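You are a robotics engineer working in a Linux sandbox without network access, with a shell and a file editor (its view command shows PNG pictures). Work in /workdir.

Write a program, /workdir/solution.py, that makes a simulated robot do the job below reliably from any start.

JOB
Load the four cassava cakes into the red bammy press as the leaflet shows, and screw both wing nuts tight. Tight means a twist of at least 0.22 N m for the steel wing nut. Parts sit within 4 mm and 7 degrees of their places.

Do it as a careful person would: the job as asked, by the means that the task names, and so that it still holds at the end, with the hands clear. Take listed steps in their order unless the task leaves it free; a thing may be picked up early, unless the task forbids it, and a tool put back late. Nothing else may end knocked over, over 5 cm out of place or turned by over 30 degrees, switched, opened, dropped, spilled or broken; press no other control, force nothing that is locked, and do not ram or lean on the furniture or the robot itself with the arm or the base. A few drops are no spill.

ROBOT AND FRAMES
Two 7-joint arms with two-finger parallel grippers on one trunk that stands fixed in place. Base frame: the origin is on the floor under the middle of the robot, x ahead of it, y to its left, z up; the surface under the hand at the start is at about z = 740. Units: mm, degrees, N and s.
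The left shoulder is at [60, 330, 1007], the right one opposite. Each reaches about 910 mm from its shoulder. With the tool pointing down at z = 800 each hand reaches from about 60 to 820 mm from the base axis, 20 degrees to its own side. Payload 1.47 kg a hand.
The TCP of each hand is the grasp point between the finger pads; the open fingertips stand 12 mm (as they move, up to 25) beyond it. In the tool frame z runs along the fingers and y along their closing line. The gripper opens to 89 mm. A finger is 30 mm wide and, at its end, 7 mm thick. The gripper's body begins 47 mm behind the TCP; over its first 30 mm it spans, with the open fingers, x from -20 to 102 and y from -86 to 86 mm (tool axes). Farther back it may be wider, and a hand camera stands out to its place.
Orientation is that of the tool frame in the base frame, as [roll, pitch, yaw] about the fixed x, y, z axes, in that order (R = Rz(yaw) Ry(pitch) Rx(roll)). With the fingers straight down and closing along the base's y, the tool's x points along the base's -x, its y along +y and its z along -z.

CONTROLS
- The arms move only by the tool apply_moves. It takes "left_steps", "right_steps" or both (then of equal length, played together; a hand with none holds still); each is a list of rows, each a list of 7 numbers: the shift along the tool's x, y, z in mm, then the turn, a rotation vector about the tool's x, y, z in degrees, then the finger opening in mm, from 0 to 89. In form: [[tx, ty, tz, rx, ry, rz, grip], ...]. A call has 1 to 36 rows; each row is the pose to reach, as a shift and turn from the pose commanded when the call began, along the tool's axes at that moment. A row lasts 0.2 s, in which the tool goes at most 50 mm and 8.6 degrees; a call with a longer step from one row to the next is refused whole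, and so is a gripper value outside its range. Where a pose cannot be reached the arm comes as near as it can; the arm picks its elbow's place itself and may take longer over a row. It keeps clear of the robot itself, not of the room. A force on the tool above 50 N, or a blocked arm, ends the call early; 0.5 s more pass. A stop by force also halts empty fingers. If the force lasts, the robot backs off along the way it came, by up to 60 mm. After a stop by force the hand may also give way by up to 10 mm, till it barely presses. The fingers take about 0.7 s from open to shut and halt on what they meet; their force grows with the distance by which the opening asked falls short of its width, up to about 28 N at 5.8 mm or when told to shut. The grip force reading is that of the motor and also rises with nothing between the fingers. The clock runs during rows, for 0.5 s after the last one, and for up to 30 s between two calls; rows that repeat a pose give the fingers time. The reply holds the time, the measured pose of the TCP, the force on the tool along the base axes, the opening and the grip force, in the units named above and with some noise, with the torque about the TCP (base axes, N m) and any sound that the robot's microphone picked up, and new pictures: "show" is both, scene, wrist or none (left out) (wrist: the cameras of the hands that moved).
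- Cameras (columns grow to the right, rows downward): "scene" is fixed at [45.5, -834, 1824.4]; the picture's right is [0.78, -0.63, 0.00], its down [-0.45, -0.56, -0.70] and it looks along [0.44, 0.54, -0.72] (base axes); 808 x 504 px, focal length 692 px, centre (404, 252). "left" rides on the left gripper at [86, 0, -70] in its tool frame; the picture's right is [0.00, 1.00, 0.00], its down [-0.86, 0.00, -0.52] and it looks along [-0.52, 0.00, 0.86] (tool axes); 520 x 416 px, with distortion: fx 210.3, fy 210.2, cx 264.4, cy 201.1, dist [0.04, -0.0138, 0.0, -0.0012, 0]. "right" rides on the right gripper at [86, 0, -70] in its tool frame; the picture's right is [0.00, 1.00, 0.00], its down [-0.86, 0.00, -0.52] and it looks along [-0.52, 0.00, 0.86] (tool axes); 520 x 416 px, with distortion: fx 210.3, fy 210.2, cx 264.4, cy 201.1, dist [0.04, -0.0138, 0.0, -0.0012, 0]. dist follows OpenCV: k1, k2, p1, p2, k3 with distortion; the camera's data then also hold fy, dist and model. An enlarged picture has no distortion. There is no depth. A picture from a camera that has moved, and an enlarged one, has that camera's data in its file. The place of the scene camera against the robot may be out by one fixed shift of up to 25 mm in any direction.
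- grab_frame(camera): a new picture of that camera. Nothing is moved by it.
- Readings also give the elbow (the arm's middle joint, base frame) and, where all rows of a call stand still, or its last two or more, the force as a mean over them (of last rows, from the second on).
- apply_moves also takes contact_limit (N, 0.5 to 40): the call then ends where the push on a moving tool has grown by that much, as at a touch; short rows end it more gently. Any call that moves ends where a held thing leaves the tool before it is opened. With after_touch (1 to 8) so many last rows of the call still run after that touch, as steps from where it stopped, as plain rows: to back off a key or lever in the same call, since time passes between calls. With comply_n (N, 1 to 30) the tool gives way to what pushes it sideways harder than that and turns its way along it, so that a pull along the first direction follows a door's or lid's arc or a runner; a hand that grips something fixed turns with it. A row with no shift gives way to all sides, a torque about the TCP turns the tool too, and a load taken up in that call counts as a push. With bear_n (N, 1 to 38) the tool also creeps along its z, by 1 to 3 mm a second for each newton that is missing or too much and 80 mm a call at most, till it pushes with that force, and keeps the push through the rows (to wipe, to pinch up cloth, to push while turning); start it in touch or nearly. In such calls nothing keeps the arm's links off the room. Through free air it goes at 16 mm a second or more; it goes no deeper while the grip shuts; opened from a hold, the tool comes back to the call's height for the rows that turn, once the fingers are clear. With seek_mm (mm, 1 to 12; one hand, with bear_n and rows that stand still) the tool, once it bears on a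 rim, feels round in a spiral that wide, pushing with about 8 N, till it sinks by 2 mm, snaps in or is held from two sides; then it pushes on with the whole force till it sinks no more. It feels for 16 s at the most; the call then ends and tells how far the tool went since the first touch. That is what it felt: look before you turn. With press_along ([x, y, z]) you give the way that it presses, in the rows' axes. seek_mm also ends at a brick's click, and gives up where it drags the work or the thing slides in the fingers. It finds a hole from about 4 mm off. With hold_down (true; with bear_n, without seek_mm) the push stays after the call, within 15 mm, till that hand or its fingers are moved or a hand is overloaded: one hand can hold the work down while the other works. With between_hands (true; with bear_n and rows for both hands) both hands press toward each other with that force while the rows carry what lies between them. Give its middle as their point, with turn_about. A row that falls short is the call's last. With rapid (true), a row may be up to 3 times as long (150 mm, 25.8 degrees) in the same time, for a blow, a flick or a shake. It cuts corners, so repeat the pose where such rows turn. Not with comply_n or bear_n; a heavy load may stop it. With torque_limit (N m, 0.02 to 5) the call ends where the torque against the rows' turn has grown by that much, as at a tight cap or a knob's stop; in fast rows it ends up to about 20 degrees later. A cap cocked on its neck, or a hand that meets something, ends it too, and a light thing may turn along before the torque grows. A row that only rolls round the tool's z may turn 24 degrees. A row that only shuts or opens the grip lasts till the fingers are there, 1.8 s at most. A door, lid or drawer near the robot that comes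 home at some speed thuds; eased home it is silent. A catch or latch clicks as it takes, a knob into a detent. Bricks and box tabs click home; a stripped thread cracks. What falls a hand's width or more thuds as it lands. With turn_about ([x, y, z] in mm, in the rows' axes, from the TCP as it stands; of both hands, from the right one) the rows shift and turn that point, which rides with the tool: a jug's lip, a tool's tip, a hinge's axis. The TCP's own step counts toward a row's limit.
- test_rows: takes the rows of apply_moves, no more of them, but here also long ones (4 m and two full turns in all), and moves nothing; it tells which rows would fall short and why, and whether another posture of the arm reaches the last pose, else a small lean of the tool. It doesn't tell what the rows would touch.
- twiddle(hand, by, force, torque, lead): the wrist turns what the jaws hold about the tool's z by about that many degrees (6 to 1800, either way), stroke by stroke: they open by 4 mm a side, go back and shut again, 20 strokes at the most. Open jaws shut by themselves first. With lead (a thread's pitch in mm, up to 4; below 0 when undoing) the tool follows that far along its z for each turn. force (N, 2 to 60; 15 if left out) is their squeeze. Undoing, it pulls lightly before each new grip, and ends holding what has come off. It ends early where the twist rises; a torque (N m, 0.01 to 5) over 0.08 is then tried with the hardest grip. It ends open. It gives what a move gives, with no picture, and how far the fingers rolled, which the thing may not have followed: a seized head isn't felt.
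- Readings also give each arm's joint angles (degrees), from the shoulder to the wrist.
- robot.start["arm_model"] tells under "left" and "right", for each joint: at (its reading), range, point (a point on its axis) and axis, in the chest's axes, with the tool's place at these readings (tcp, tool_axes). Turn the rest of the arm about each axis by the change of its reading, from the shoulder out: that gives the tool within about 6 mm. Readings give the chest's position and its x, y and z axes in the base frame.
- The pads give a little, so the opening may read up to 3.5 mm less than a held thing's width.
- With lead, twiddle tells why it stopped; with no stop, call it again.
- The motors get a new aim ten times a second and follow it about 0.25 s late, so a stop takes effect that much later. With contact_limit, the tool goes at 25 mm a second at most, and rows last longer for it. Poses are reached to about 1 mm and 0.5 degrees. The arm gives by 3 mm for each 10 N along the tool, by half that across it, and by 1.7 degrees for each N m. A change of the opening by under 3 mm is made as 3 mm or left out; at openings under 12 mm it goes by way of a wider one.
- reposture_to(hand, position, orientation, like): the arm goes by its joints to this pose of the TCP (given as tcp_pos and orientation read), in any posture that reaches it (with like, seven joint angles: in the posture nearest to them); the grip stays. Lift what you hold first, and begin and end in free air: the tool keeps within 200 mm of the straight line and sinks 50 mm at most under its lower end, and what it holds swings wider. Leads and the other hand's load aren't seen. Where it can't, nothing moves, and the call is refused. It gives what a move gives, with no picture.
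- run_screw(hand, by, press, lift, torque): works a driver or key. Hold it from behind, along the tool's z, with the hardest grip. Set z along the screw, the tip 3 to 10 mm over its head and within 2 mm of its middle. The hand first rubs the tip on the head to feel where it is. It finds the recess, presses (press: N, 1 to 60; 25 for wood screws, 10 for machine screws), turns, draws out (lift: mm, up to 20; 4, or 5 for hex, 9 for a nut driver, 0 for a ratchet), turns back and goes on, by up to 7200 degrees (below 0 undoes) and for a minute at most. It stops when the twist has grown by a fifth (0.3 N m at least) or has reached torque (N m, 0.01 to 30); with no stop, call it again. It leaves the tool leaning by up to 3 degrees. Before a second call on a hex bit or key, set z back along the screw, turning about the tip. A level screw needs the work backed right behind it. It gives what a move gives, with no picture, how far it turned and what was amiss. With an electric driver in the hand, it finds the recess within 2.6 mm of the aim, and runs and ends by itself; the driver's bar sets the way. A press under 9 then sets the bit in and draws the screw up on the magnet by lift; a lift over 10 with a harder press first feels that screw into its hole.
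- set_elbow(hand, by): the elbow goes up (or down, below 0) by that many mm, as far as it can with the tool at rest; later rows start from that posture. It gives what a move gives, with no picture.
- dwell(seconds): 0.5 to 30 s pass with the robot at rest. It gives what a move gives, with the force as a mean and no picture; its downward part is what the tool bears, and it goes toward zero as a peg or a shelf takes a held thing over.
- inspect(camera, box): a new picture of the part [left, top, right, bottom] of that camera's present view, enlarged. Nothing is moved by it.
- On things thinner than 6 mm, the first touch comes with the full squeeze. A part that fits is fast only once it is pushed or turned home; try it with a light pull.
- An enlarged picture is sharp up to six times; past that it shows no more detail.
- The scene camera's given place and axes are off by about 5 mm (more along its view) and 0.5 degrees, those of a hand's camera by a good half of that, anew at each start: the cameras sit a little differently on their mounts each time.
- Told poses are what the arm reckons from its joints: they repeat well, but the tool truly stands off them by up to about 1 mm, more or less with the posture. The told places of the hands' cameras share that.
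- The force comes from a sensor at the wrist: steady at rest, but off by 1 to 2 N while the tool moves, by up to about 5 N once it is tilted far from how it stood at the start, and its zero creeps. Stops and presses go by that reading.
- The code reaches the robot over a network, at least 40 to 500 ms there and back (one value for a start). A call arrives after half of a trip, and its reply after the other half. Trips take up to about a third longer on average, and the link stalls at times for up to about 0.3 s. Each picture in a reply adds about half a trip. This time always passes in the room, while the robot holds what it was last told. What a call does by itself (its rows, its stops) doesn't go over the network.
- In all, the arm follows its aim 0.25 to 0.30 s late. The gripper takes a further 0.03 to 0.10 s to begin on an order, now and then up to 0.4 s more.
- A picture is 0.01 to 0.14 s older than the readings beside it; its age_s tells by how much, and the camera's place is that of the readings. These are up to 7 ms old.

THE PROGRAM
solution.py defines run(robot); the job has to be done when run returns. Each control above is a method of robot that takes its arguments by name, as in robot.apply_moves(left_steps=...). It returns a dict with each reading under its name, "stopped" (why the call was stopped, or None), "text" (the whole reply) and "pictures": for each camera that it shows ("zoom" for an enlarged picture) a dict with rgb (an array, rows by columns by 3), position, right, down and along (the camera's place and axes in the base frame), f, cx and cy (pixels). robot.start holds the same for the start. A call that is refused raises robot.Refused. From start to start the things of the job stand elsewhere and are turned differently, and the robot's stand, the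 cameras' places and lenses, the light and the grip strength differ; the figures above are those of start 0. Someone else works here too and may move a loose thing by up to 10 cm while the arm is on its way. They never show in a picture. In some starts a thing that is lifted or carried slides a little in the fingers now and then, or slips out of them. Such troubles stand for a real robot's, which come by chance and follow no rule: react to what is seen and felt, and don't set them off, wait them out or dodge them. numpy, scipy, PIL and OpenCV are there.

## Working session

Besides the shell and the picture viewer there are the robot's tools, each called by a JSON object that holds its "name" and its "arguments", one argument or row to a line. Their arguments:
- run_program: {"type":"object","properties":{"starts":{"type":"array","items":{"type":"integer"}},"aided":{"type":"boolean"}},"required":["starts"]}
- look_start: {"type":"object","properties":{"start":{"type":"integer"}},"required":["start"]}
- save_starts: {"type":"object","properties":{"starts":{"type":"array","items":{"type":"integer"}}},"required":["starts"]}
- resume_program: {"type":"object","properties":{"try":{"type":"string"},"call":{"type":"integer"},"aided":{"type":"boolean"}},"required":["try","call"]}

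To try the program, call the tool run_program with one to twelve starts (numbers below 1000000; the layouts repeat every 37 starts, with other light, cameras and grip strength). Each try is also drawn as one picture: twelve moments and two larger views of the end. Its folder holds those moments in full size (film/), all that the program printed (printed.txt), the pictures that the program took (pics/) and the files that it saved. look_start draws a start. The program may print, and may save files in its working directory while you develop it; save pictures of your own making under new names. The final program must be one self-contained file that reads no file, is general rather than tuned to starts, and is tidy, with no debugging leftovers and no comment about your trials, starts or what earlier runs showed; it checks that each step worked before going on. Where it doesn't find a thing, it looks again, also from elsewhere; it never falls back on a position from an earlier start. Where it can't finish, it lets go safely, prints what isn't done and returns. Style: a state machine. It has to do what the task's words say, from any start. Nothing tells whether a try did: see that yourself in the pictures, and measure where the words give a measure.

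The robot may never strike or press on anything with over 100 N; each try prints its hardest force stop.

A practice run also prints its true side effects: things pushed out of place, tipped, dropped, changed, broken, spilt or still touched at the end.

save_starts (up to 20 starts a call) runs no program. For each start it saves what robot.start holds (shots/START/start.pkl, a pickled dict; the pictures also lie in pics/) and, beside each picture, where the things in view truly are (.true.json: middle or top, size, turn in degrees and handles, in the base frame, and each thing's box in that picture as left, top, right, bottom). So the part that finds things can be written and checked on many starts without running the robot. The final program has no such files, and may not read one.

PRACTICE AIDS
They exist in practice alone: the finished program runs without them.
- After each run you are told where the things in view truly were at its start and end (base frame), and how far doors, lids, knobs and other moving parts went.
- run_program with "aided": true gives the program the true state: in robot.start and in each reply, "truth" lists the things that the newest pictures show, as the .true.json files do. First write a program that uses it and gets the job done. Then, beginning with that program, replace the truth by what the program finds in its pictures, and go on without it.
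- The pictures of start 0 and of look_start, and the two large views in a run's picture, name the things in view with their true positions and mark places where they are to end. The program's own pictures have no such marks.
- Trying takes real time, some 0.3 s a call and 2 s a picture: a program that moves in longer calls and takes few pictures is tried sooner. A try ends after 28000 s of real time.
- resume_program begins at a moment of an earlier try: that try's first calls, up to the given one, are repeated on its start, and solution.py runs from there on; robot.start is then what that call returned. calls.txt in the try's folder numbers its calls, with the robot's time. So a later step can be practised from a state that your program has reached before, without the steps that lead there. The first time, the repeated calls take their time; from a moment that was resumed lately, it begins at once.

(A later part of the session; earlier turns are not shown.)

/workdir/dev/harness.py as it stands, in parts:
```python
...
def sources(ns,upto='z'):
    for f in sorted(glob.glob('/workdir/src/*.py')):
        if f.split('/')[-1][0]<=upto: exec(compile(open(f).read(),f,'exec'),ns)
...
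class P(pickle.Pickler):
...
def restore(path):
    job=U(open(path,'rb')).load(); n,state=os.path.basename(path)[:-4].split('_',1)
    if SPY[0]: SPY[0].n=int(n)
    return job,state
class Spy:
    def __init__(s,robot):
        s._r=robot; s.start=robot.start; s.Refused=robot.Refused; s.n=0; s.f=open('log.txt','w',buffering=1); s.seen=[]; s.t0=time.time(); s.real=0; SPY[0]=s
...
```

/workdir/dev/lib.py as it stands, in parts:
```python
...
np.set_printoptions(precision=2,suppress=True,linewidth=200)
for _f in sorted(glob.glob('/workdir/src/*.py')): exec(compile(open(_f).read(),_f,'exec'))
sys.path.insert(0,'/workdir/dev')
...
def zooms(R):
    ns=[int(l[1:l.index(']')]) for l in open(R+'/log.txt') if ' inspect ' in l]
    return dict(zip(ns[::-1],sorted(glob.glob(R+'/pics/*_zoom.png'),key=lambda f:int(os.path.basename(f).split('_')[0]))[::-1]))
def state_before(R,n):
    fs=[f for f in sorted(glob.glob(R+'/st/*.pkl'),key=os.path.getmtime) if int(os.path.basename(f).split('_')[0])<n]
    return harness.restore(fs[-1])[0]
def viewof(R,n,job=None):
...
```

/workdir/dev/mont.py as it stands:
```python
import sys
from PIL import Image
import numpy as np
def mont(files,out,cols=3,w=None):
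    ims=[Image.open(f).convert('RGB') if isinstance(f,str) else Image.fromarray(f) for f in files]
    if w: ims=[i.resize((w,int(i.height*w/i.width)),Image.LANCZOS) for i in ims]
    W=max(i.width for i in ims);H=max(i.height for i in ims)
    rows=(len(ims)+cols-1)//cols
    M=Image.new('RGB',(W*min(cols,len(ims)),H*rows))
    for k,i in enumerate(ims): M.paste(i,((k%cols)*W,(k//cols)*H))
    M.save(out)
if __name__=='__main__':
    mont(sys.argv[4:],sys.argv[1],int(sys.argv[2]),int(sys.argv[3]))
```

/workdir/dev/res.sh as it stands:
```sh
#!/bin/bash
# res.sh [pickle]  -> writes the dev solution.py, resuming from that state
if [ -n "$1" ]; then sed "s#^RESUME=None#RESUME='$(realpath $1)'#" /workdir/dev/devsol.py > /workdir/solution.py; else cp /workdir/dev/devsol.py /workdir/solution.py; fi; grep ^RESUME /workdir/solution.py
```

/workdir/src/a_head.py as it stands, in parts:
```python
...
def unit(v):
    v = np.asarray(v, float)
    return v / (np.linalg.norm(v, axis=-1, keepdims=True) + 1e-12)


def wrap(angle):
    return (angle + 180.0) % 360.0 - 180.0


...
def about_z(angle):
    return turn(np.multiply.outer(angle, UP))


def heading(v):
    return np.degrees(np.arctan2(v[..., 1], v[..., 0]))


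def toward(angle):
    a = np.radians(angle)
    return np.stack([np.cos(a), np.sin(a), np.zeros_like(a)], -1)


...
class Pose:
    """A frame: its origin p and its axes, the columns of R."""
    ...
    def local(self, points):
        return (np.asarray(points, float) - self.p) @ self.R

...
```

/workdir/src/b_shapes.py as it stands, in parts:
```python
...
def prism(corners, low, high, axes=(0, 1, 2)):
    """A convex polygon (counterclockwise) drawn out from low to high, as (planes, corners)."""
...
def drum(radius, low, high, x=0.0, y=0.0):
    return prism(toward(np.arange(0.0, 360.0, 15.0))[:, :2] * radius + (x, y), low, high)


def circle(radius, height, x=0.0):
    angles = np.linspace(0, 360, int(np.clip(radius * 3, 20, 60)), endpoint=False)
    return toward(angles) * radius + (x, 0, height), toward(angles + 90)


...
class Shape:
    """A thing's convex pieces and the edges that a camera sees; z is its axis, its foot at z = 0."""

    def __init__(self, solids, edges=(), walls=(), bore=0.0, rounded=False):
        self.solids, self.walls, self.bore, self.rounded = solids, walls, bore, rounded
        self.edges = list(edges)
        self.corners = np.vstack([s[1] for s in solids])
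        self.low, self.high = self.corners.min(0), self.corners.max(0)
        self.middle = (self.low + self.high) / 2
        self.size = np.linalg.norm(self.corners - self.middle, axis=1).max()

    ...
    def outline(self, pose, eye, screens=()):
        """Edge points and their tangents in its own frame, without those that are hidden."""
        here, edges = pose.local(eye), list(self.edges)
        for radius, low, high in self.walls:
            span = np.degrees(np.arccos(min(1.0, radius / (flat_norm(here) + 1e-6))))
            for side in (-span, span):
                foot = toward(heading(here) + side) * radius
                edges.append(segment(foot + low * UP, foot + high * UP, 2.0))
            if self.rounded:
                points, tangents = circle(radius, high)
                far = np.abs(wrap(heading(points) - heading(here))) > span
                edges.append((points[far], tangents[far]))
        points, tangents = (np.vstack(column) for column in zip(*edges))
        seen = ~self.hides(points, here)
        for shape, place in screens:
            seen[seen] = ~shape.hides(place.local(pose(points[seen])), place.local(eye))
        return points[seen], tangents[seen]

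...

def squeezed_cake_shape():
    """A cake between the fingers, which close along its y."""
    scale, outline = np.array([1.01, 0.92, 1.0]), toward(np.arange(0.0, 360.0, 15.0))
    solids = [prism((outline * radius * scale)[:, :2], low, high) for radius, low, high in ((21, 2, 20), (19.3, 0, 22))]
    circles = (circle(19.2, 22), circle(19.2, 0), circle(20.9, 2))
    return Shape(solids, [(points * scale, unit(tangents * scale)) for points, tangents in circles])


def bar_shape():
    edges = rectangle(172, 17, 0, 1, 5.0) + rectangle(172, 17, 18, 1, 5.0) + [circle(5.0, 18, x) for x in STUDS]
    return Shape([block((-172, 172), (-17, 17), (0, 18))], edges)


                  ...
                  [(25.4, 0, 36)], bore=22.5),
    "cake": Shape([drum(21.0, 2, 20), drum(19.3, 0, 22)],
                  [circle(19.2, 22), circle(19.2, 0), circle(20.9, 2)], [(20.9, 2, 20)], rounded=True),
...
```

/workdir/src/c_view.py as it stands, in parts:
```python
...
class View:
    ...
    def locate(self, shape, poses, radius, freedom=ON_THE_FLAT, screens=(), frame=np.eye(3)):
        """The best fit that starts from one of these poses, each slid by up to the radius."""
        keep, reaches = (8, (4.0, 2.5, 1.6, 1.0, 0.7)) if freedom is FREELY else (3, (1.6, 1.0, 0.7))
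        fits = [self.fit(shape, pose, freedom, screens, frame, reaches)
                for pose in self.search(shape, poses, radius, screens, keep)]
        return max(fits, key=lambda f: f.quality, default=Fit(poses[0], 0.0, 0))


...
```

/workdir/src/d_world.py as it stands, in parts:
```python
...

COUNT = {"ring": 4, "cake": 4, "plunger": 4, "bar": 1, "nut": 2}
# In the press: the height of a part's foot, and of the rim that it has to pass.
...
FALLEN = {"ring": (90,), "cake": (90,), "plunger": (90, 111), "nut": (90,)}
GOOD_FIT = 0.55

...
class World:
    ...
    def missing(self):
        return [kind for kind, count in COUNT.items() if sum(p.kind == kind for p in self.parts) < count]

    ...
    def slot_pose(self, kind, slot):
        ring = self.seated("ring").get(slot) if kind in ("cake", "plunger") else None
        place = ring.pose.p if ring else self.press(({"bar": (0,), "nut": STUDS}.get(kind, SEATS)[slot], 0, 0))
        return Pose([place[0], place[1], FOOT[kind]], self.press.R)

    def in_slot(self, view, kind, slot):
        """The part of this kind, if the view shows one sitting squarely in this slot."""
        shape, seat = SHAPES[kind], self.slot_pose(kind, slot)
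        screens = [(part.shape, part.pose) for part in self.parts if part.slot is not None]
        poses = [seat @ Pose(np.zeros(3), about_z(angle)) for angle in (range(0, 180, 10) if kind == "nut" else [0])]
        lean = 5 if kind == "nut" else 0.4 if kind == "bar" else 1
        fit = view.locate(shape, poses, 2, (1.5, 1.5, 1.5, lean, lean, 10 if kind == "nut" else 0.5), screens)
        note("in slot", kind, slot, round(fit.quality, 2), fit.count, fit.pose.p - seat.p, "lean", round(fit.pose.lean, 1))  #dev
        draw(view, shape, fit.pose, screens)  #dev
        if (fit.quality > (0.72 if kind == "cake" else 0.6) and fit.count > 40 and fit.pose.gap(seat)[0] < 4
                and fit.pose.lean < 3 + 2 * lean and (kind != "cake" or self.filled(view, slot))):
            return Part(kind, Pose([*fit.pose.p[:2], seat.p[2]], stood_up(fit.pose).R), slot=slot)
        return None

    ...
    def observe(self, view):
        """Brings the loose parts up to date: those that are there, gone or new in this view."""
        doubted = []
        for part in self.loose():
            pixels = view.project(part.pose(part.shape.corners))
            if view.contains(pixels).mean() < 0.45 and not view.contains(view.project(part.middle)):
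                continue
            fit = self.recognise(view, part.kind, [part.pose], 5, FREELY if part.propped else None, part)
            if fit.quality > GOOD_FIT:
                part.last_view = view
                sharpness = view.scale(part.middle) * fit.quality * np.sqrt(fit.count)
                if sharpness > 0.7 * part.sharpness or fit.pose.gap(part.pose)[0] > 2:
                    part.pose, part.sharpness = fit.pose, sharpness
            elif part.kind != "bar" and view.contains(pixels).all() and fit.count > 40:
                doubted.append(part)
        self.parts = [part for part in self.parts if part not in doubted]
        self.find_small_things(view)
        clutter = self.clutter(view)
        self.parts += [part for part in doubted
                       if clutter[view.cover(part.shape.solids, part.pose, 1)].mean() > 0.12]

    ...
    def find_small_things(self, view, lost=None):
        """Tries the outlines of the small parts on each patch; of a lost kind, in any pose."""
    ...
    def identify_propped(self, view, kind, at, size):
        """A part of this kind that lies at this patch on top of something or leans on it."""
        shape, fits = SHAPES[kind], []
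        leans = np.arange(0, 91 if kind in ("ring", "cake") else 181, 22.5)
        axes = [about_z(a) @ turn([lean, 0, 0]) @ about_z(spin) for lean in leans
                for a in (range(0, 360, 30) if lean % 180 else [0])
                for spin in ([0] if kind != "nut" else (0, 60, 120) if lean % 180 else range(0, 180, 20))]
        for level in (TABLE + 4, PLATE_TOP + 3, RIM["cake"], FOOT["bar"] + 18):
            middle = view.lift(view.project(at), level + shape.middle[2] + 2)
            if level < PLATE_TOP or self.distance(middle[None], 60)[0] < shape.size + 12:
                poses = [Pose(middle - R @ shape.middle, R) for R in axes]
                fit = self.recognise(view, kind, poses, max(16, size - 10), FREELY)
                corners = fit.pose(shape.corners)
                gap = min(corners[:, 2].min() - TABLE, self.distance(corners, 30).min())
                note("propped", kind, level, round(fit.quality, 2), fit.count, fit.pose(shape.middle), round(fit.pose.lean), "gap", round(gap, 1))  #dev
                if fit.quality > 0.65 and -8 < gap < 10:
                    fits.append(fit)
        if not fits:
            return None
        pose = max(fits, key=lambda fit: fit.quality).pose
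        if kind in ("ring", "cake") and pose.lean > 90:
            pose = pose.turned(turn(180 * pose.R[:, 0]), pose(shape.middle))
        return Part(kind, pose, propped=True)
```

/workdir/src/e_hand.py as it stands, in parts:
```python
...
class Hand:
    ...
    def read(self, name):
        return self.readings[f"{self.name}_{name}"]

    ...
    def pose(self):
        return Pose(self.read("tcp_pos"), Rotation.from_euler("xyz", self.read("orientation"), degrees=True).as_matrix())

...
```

View /tmp/m.png

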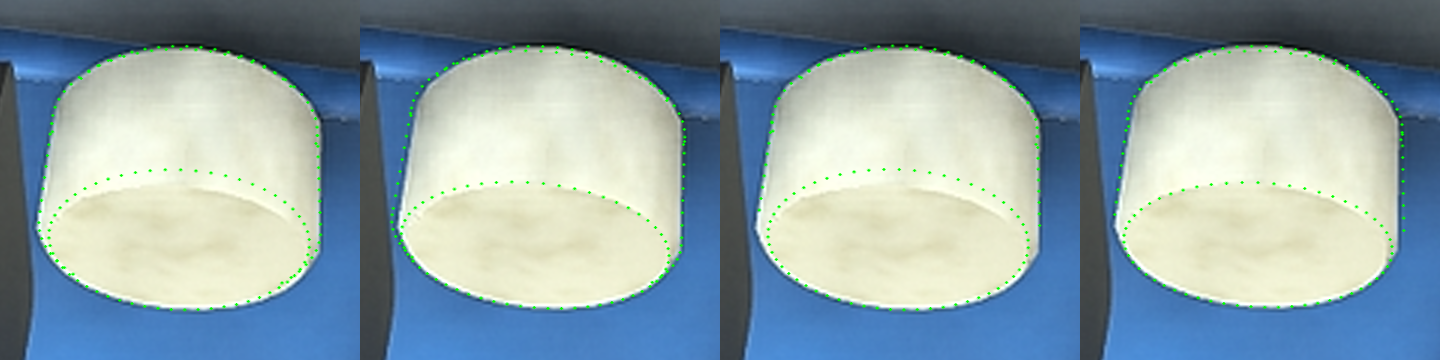

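```bash
cd /workdir; cat > dev/ed.py <<'EOF'
import glob
def sub(p,*pairs):
    p=glob.glob('/workdir/src/'+p+'*.py')[0] if len(p)==1 else p
    s=open(p).read()
    for a,b in zip(pairs[::2],pairs[1::2]):
        assert a in s,(p,a[:80])
        s=s.replace(a,b)
    open(p,'w').write(s)
def between(p,a,b,new):
    p=glob.glob('/workdir/src/'+p+'*.py')[0]
    s=open(p).read(); i=s.index(a); j=s.index(b,i) if b else len(s)
    open(p,'w').write(s[:i]+new+s[j:])
EOF
cd dev; python - <<'EOF'
from ed import *
sub('b',", bore=0.0, rounded=False):",", bore=0.0):","self.bore, self.rounded = solids, walls, bore, rounded","self.bore = solids, walls, bore",
'''            if self.rounded:
                points, tangents = circle(radius, high)
                far = np.abs(wrap(heading(points) - heading(here))) > span
                edges.append((points[far], tangents[far]))
''','')
between('b','def squeezed_cake_shape','def bar_shape','''def cake_shape(squeeze=1.0):
    """A cake; between the fingers it is narrower along its y."""
    scale, outline = np.array([1.0, squeeze, 1.0]), toward(np.arange(0.0, 360.0, 15.0))
    solids = [prism((outline * radius * scale)[:, :2], low, 22 - low) for radius, low in ((21, 1.5), (19.5, 0))]
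    circles = (circle(19.45, 22), circle(19.45, 0), circle(20.9, 1.5))
    return Shape(solids, [(points * scale, unit(tangents * scale)) for points, tangents in circles],
                 [(20.9, 1.5, 20.5)] if squeeze == 1 else ())


''')
between('b','    "cake": Shape(','    "plunger"','''    "cake": cake_shape(),
    "squeezed cake": cake_shape(0.91),
    "cake top": Shape([drum(19.5, 0, 22)], [circle(19.45, 22)]),
''')
sub('d','''        shape, seat = SHAPES[kind], self.slot_pose(kind, slot)''','''        shape, seat = SHAPES["cake top" if kind == "cake" else kind], self.slot_pose(kind, slot)''',
'''(0.72 if kind == "cake" else 0.6) and fit.count > 40''','''(0.82 if kind == "cake" else 0.6) and fit.count > 30''',
"view.locate(shape, poses, 2, (1.5,","view.locate(shape, poses, 2.5, (1.5,",
"if fit.quality > 0.65 and -8 < gap < 10:","if fit.quality > FAIR_FIT and -8 < gap < 10:",
"GOOD_FIT = 0.55","GOOD_FIT, FAIR_FIT = 0.55, 0.48",
'''            if fit.quality > GOOD_FIT:
                part.last_view''','''            if fit.quality > (FAIR_FIT if part.propped else GOOD_FIT):
                part.last_view''')
EOF
cd ..; cat > /tmp/t1.py <<'EOF'
exec(open('/workdir/dev/lib.py').read())
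note=lambda *a:print(*a); draw=lambda *a:None
R='/workdir/runs/015_start0'
job=state_before(R,122); w=job.world
for p in w.parts: p.propped=False
v=viewof(R,122,job); w.find_small_things(v,'cake'); print(w.missing())
for n in [k for k in zooms(R) if 172<k<185]:
    job=state_before(R,n); w=job.world
    for p in w.parts: p.propped=False
    v=viewof(R,n,job); t=time.time(); w.observe(v); w.find_small_things(v,'cake'); print(n,w.missing(),time.time()-t)
for R,n in (('013',106),('013',123),('013',139),('013',155),('015',138)):
    R=glob.glob(f'/workdir/runs/{R}*')[0]
    job=state_before(R,n); v=viewof(R,n,job); P=v.tool@job.held; P=Pose(P.p,about_z(heading(v.tool.R[:,1])-90))
    f=v.fit(SHAPES['squeezed cake'],P,(3,.7,3,1.5,6,.1),frame=v.tool.R,reaches=(2.5,1.6,1,.7)); print(f.quality,f.pose.lean,v.tool.local(f.pose.p)-job.held.p)
EOF
python /tmp/t1.py; cat > dev/devsol.py <<'EOF'
import sys; sys.path.insert(0,'/workdir/dev')
import harness
from harness import *
sources(globals()); harness.NS=globals()
RESUME=None
def run(robot):
    robot=Spy(robot)
    if RESUME:
        old,state=restore(RESUME)
        fresh=Job.__new__(Job); r=type('R',(),{'start':old.hands[0].readings})(); Job.__init__(fresh,r)
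        for k,v in vars(fresh).items():
            if not hasattr(old,k): setattr(old,k,v)
        for h,g in zip(old.hands,fresh.hands):
            h.parking=g.parking
            for k,v in vars(g).items():
                if not hasattr(h,k): setattr(h,k,v)
        for p in old.world.parts:
            if not hasattr(p,'propped'): p.propped=False
        old.run(state)
    else: Job(robot).run()
    print('real',round(time.time()-robot.t0),round(robot.real),'calls',robot.n)
EOF
dev/res.sh runs/013_start0/st/099_choose.pkl
```

```text
propped cake 744.0 0.44 94 [ 699.95 -346.25  759.51] 22 gap -2.5
propped cake 763.0 0.5 109 [ 696.98 -336.48  772.14] 22 gap 3.5
propped cake 744.0 0.0 14 [ 809.53 -267.35  756.51] 46 gap -17.4
propped cake 763.0 0.0 41 [ 779.83 -242.77  786.81] 58 gap 8.9
['cake']
propped cake 744.0 0.0 83 [ 622.21 -234.65  753.12] 28 gap -8.4
propped cake 763.0 0.34 131 [ 598.63 -267.79  784.64] 38 gap 7.0
propped cake 744.0 0.0 68 [ 689.75 -355.1   758.78] 49 gap -3.2
propped cake 763.0 0.0 65 [ 676.48 -362.25  778.37] 48 gap 11.0
propped cake 744.0 0.0 122 [ 584.81 -497.95  765.07] 16 gap -1.3
propped cake 763.0 0.0 129 [ 578.47 -492.88  771.65] 33 gap 2.8
propped cake 744.0 0.45 114 [ 467.66 -304.32  751.7 ] 44 gap -9.7
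propped cake 763.0 0.45 109 [ 465.1  -309.07  772.29] 9 gap 0.5
184 ['cake'] 5.391128301620483
propped cake 744.0 0.0 17 [ 580.64 -496.86  755.71] 30 gap -3.4
propped cake 763.0 0.0 25 [ 575.39 -498.89  777.05] 5 gap 12.4
183 ['cake'] 0.9581201076507568
propped cake 744.0 0.67 103 [ 700.01 -346.51  767.27] 25 gap 2.8
propped cake 763.0 0.69 106 [ 694.7  -356.82  781.99] 15 gap 16.3
181 [] 3.1850814819335938
180 ['cake'] 0.04613614082336426
propped cake 744.0 0.67 100 [711.42 528.54 760.07] 21 gap 3.0
178 [] 0.7385101318359375
propped cake 744.0 0.0 24 [ 702.24 -337.36  757.01] 95 gap -4.7
propped cake 763.0 0.0 23 [ 695.73 -334.37  774.93] 96 gap 1.7
177 ['cake'] 1.2653260231018066
175 ['cake'] 0.07626891136169434
propped cake 744.0 0.76 119 [ 701.95 -347.26  756.6 ] 18 gap -2.0
propped cake 763.0 0.74 126 [ 698.29 -344.98  762.16] 18 gap 0.5
174 [] 2.171867609024048
0.898876404494382 0.29893774018464303 [-0.84  0.19 -0.1 ]
0.8651685393258427 0.30751113100733635 [-0.89  0.28  0.48]
0.8426966292134831 1.1570994848129017 [0.52 0.24 3.51]
0.8876404494382022 0.21334342333977185 [-0.57  0.23  0.16]
0.8764044943820225 0.3817325065949518 [-0.5   0.27  0.53]
RESUME='/workdir/runs/013_start0/st/099_choose.pkl'
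```

```bash
cd /workdir; ls src dev; wc -l src/*
```

```text
dev:
__pycache__
base.py
devsol.py
dimfit.py
drawworld.py
ed.py
fix11.npy
fix11b.npy
harness.py
kin.py
lg.sh
lib.py
mont.py
plantest.py
press.pkl
res.sh
sets.py
survey_collect.py
vis.py

src:
a_head.py
b_shapes.py
c_view.py
d_world.py
e_hand.py
f_plan.py
g_job.py
  132 src/a_head.py
  204 src/b_shapes.py
  168 src/c_view.py
  349 src/d_world.py
  247 src/e_hand.py
  266 src/f_plan.py
  374 src/g_job.py
 1740 total
```

```bash
cd /workdir; cat src/g_job.py
```

```text
# ---------------------------------------------------------------- the job

# Places on the table over which the hands look, and the halves of the picture that they enlarge.
SURVEY = {"left": ((470, 260), (770, 220)), "right": ((480, -130), (780, -170), (720, -540), (460, -520))}
SURVEY_TWISTS = ((18.0, 25.0), (310.0, 320.0), (50.0, 65.0), (160.0, 180.0, 200.0))
TILES = ((10, 15, 270, 223), (250, 15, 510, 223))
ANY_TWIST = np.arange(40.0, 321.0, 20.0)

CAKE_OPENING = 37.0
# How far over its seat a part's foot may stop and still be in.
SEATING = {"ring": 3.0, "cake": 3.5, "plunger": 5.0, "bar": 4.0, "nut": 1.8}
TIGHT = 0.35
# The job is given up after so many steps in which no part has gone in.
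PATIENCE = 70


class Job:
    """The state machine: each state does one step and gives the name of the next."""

    def __init__(self, robot):
        self.robot, self.world, readings = robot, World(), dict(robot.start)
        self.hands = [Hand(robot, name, readings, self.world) for name in ("right", "left")]
        self.planner = Planner(self.world, self.hands)
        self.hand, self.move, self.held = self.hands[0], None, None
        self.focus, self.lost, self.wedged = None, None, None
        self.surveys, self.steps, self.misses, self.nudges = 0, 0, 0, 0
        self.tight = set()

    def run(self, state="survey"):
        while state:
            stage(self, state)  #dev
            self.steps += 1
            try:
                state = getattr(self, state)() if self.steps < PATIENCE else None
            except (Trouble, self.robot.Refused) as trouble:
                print(f"Step '{state}' did not work out: {trouble}")
                note("TROUBLE", trouble)  #dev
                state = "recover" if state != "recover" else "choose" if self.held is None else "carry"
        self.finish()

    def use(self, hand):
        """Gives this hand the table to itself."""
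        for other in self.hands:
            if other is not hand:
                other.park()
        if hand.winding > (60 if hand is self.hand and self.surveys else 20):
            hand.park()
        self.hand = hand

    def seat(self, part):
        """Books a part as being in its place."""
        self.world.parts = [other for other in self.world.parts
                            if other.slot is not None or np.linalg.norm(other.middle - part.middle) > 15] + [part]
        self.steps, self.nudges, self.planner.spoilt = 0, 0, []

    # Finding

    def survey(self):
        """Looks over the whole table, and measures the cameras on the press the first time."""
        views, twists = [], SURVEY_TWISTS[self.surveys % len(SURVEY_TWISTS)]
        self.steps += 12
        for hand in reversed(self.hands):
            self.use(hand)
            for point in SURVEY[hand.name]:
                pose = hand.viewpoint(np.array([*point, TABLE]), 420, twists, 10)
                if pose:
                    hand.travel(pose, 89)
                    views += [(hand, hand.view(tile)) for tile in TILES]
        self.surveys += 1
        if not all(hand.calibrated for hand in self.hands):
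            self.world.find_large_things([view for _, view in views])
            if "press" not in self.world.fixtures:
                return "survey"
            for hand in self.hands:
                if not hand.calibrated:
                    self.use(hand)
                    hand.calibrate(0.7 if any(other.calibrated for other in self.hands) else 8)
                    note("calibrated", hand.name, hand.calibrated, hand.correction, self.world.press.p)  #dev
        views = [view.correct(hand.correction) for hand, view in views]
        self.world.find_large_things(views)
        for view in views:
            self.world.observe(view)
        for view, kind in product(views, self.world.missing()):
            if kind != "bar":
                self.world.find_small_things(view, kind)
        note("missing", self.world.missing(), " ".join(f"{p.kind[0]}{p.middle[:2].round().astype(int)}{round(p.pose.lean)}" for p in self.world.loose()))  #dev
        return "choose"

    def search(self):
        """Looks round the place where a part was lost, from up to three sides."""
        kind, twists = self.lost, ANY_TWIST
        for distance, radius in ((230, 125), (330, 190), (230, 125)):
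            options = [(hand, hand.viewpoint(self.focus, distance, twists))
                       for hand in sorted(self.hands, key=lambda hand: hand is not self.hand)]
            hand, pose = next((option for option in options if option[1]), (None, None))
            if hand is None:
                continue
            self.use(hand)
            hand.travel(pose, 89)
            twists = twists[np.abs(twists - hand.twist) > 50]
            view = hand.look(self.focus, radius)
            draw(view, SHAPES["press"], self.world.press)  #dev
            for slot in self.world.free_slots(kind) if kind == self.next_kind() else ():
                part = self.world.in_slot(view, kind, slot)
                if part:
                    self.seat(part)
                elif kind == "cake" and self.world.filled(view, slot) and self.nudges < 4:
                    self.wedged = slot
                    return "nudge"
            self.world.observe(view)
            if kind != "bar":
                self.world.find_small_things(view, kind)
            note("missing", self.world.missing())  #dev
            if kind not in self.world.missing() or not len(twists):
                break
        return "choose"

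    def next_kind(self):
        return next((kind for kind in COUNT if self.world.free_slots(kind)), None)

    def choose(self):
        kind = self.next_kind()
        if kind is None:
            return "screw"
        self.move = self.planner.plan(kind) if self.world.loose(kind) else None
        if self.move is None:
            return "survey"
        self.misses = 0
        note("move", self.move.part.kind, self.move.hand.name, self.move.slot, round(self.move.cost), self.move.part.middle, round(self.move.part.pose.lean), "tilt", round(180 - self.move.pick.lean), round(180 - self.move.place.lean))  #dev
        return "fetch"

    # Moving a part

    def fetch(self):
        """Looks at the part from close by, and takes it."""
        move, hand, part = self.move, self.move.hand, self.move.part
        self.focus, self.lost = part.middle, part.kind
        if is_round(part.kind, part.pose):
            part.pose = Pose(part.pose.p, about_z(heading(move.pick.R[:, 1]) - 90))
        grip = part.pose.inverse() @ move.pick
        self.planner.spoilt.append(move.pick)
        self.use(hand)
        hand.travel(move.pick.raised(HOVER), move.opening)
        part.sharpness = 0.0
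        view = hand.look(part.middle, 95)
        self.world.observe(view)
        draw(view, part.shape, part.pose)  #dev
        if part not in self.world.parts:
            return "search" if part.kind in self.world.missing() else "choose"
        pick = part.pose @ grip
        around, above = hand.gaps(pick.p[None], pick.R[None], move.opening, part)
        note("pick shift", pick.p - move.pick.p, round(pick.gap(move.pick)[1]), part.last_view is view, "gap", round(around.min(), 1))  #dev
        if part.last_view is not view or around.min() < 0 or above.min() < -0.5 or pick.gap(move.pick)[1] > 15:
            return "choose"
        hand.go_straight(pick.raised(42))
        hand.settle(pick.raised(42), 0.7)
        if hand.lower(pick, 6, 4) > 2:
            raise Trouble(f"the fingers met something on their way to the {part.kind}")
        hand.set_opening(CAKE_OPENING if part.kind == "cake" else move.width - 9, rows=3)
        self.world.parts.remove(part)
        if part.kind != "cake" and not -6 < hand.read("opening") - move.width < 3:
            raise Trouble(f"the fingers missed the {part.kind}")
        across = hand.pose.R[:, 1]
        self.held = hand.pose.inverse() @ part.pose.shifted(across * dot(hand.pose.p - pick.p, across))
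        return "carry"

    def carry(self):
        move, part = self.move, self.move.part
        foot = (move.place @ self.held).p[2]
        above = 50 if move.slot is None else RIM[part.kind] + 22 - foot
        self.hand.travel(move.place.raised(above), load=self.held(skin(part.shape.solids, 12)))
        return "set_down" if move.slot is None else "set_in"

    def measure_held(self):
        """Finds how the part sits in the fingers now; gives the picture, and whether it has shifted."""
        hand, kind = self.hand, self.move.part.kind
        tool, shape = hand.pose, SHAPES["squeezed cake" if kind == "cake" and self.move.width > 30 else kind]
        expected, freedom = tool @ self.held, (3, 0.7, 3, 1.5, 6, 0.1 if kind == "cake" else 2)
        if kind == "bar":
            view = hand.look(expected((np.sign(expected.local(tool.p)[0]) * 125, 0, 0)), 80)
        else:
            view = hand.look(expected(shape.middle) - 14 * UP, 56)
        fit = view.fit(shape, expected, freedom, frame=tool.R, reaches=(2.5, 1.6, 1.0, 0.7))
        if fit.quality < 0.8:
            poses = [expected.turned(turn(angle * tool.R[:, 1]), tool.p).raised(-drop)
                     for angle in range(-24, 25, 6) for drop in np.arange(0, 13, 1.5)]
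            fit = max(fit, view.locate(shape, poses, 3, freedom, frame=tool.R), key=lambda fit: fit.quality)
        note("held", round(fit.quality, 2), fit.count, tool.local(fit.pose.p) - self.held.p, "lean", round(fit.pose.lean, 1))  #dev
        draw(view, shape, fit.pose)  #dev
        if fit.quality < 0.5 or not coloured_like(view, kind, fit.pose) or hand.read("gripper_force") < 0.6:
            raise Trouble(f"the {kind} is not in the fingers as it was")
        self.held = tool.inverse() @ fit.pose
        return view, angle_between(fit.pose.axis, expected.axis) > 6

    def measure_target(self, view, pose):
        """How far the place of the held part lies off its reckoned pose, as this view shows it."""
        part, slot = self.move.part, self.move.slot
        if part.kind == "ring":
            shape, start = SHAPES["seat"], Pose([*pose.p[:2], RIM_TOP])
        elif part.kind in ("cake", "plunger"):
            shape, start = SHAPES["ring"], Pose([*pose.p[:2], PLATE_TOP])
        else:
            shape, start = SHAPES["stud"], Pose(min((self.world.press((x, 0, STUD_TOP - TABLE)) for x in STUDS),
                                                    key=lambda stud: flat_distance(stud, view.eye)))
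        screens = [(part.shape, self.hand.pose @ self.held)] + [
            (other.shape, other.pose) for other in self.world.parts
            if other.slot is not None and (other.slot != slot or other.kind != "ring")]
        fit = view.fit(shape, start, (3, 3, 0.8, 0.01, 0.01, 0.01), screens, reaches=(2.0, 1.2, 0.7))
        note("target", round(fit.quality, 2), fit.count, fit.pose.p - start.p)  #dev
        draw(view, shape, fit.pose, screens, True)  #dev
        return fit.pose.p - start.p if fit.quality > 0.4 else np.zeros(3)

    def change_goal(self, to_slot):
        move = self.planner.replan(self.move, self.held, to_slot)
        note("new goal", move and (move.slot, move.place.p, round(180 - move.place.lean)))  #dev
        self.move = move or self.move
        return "carry"

    def set_in(self):
        """Lines the part up with its place by one picture of both, and lowers it gently."""
        hand, move, kind = self.hand, self.move, self.move.part.kind
        view, shifted = self.measure_held()
        if shifted:
            return self.change_goal(True)
        seat = self.world.slot_pose(kind, move.slot)
        seat = seat.shifted(self.measure_target(view, seat))
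        held = stood_up(hand.pose @ self.held)
        yaw = wrap(2 * (heading(seat.R[:, 0]) - heading(held.R[:, 0]))) / 2 if kind == "bar" else 0.0
        place = Pose(seat.p, about_z(yaw) @ held.R) @ self.held.inverse()
        entry = place.raised(RIM[kind] + 3 - FOOT[kind])
        hand.go_straight(entry, 6)
        hand.settle(entry)
        lift = max(0.0, FINGER_FLOOR[kind] - lowest_finger(place, move.width))
        force, step = (2.5, 0.7) if kind == "cake" else (4, 0.7 if kind == "nut" else 1.5)
        hand.lower(place.raised(lift or -2), force, step)
        note("lowered: off", hand.pose.p - place.raised(lift).p, "lift", round(lift, 1))  #dev
        if kind != "cake" and hand.pose.p[2] - place.p[2] - lift > SEATING[kind]:
            hand.seek(4)
            note("sought: off", hand.pose.p - place.raised(lift).p)  #dev
        if hand.pose.p[2] - place.p[2] - lift > SEATING[kind]:
            self.misses += 1
            raise Trouble(f"the {kind} does not go in")
        return "release"

    def set_down(self):
        """Puts the part on the table, to be taken again in a better way."""
        hand, move, part = self.hand, self.move, self.move.part
        if self.measure_held()[1]:
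            return self.change_goal(False)
        held = move.place @ self.held
        floor = self.world.floor(held.p)
        height = min(held(part.shape.corners)[:, 2].min(), lowest_finger(move.place, move.width) - 1.5) - floor
        hand.go_straight(move.place.raised(7 - height), 12)
        left = hand.lower(move.place.raised(-0.5 - height), 3, 1.0)
        note("set down: left", round(left, 1))  #dev
        held = hand.pose @ self.held
        pose = part.shape.resting(stood_up(held).R if held.lean < 42 else held.R, held(part.shape.middle), floor)
        self.world.parts.append(Part(part.kind, pose))
        return "release"

    def release(self):
        hand = self.hand
        self.focus = (hand.pose @ self.held)(self.move.part.shape.middle)
        hand.set_opening(self.move.width + 8)
        self.held, start = None, hand.pose
        hand.go(straight(start, start.raised(12), 4) + straight(start.raised(12), start.raised(60), 16))
        return "check"

    def check(self):
        """Looks whether the part has stayed where it was let go."""
        kind, slot = self.move.part.kind, self.move.slot
        if slot is None:
            self.world.observe(self.hand.look(self.focus, 95))
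            return "search" if kind in self.world.missing() else "choose"
        seat = self.world.slot_pose(kind, slot)
        view = self.hand.look(seat(SHAPES[kind].middle), 200 if kind == "bar" else 50)
        part = self.world.in_slot(view, kind, slot)
        if part:
            self.seat(part)
            return "choose"
        if kind == "cake" and self.world.filled(view, slot):
            self.wedged = slot
            return "nudge"
        return "search"

    def nudge(self):
        """Presses a cake that is wedged in its ring down flat, lightly, with the shut fingers."""
        seat = self.world.slot_pose("cake", self.wedged)
        flat = Pose([*seat.p[:2], FOOT["plunger"] + fingertip(0)], tool_axes(0.0, 0.0))
        hand, tool = self.planner.upright_stance(flat.raised(30), ALL_ROUND, 20)
        self.nudges += 1
        self.use(hand)
        hand.travel(tool, 0)
        hand.settle(tool)
        left = hand.lower(tool.raised(-31), min(3 + self.nudges, 5.5), 0.7)
        note("nudged: left", round(left, 1))  #dev
        hand.go_straight(tool.raised(25), 12)
        hand.set_opening(70)
        part = self.world.in_slot(hand.look(seat.p + 15 * UP, 50), "cake", self.wedged)
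        if part:
            self.seat(part)
            return "choose"
        self.focus, self.lost = seat.p, "cake"
        return "search"

    def recover(self):
        """Draws back, and looks whether the part is still in the fingers."""
        hand = self.hand
        if self.held is not None:
            self.focus = (hand.pose @ self.held).p * (1, 1, 0) + PLATE_TOP * UP
            try:
                if hand.read("gripper_force") > 0.6:
                    hand.follow(straight(hand.pose, hand.pose.raised(32), 6))
                shifted = self.measure_held()[1]
                if shifted or self.misses >= 2:
                    return self.change_goal(self.move.slot is not None and self.misses < 2)
                return "carry"
            except Trouble:
                self.held = None
        if hand.asked < 80:
            hand.set_opening(max(hand.asked, hand.read("opening")) + 12)
        hand.follow(straight(hand.pose, hand.pose.raised(np.clip(940 - hand.pose.p[2], 10, HOVER)), 10))
        return "search" if self.lost in self.world.missing() else "choose"

    # Screwing

    def measure_nut(self, nut):
        view = self.hand.look(nut.middle, 40)
        poses = [Pose(nut.pose.p, about_z(angle)).raised(rise) for angle in range(0, 180, 10) for rise in (-2, 0, 2)]
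        fit = view.locate(nut.shape, poses, 2, (1.5, 1.5, 3, 2, 2, 20))
        note("nut", round(fit.quality, 2), fit.count, fit.pose.p, round(heading(fit.pose.R[:, 0])), "lean", round(fit.pose.lean, 1))  #dev
        draw(view, nut.shape, fit.pose)  #dev
        nut.pose = stood_up(fit.pose)

    def over_nut(self, nut):
        height, lowest, width = HOLD["nut"]
        tool = grip_pose(nut.pose((0, 0, height)), heading(nut.pose.R[:, 0]) + 90, 0, nut.pose.p[2] + lowest, width)
        return self.planner.upright_stance(tool, np.array([0.0, 180.0]), 52, nut)

    def turn_nut(self, slot, by):
        nut = self.world.seated("nut")[slot]
        hand, tool = self.over_nut(nut)
        self.use(hand)
        hand.travel(tool.raised(45), 52)
        self.measure_nut(nut)
        tool = self.over_nut(nut)[1]
        hand.go_straight(tool.raised(24), 10)
        hand.settle(tool.raised(24))
        if hand.lower(tool, 5, 3) > 2:
            raise Trouble("the fingers met something on their way to the nut")
        reply = hand.command("twiddle", hand=hand.name, by=by, lead=THREAD_PITCH, torque=TIGHT)
        note(reply["text"][:400].replace("\n", " | "))  #dev
        hand.asked = hand.read("opening")
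        nut.pose = hand.pose @ tool.inverse() @ nut.pose
        hand.go_straight(hand.pose.raised(45), 10)
        self.measure_nut(nut)

    def screw(self):
        for slot in (0, 1):
            self.turn_nut(slot, 1440)
        return "tighten"

    def tighten(self):
        for slot in (1, 0, 1, 0):
            self.turn_nut(slot, 1440)
        return None

    def finish(self):
        for hand in self.hands:
            hand.park()


def run(robot):
    Job(robot).run()
```

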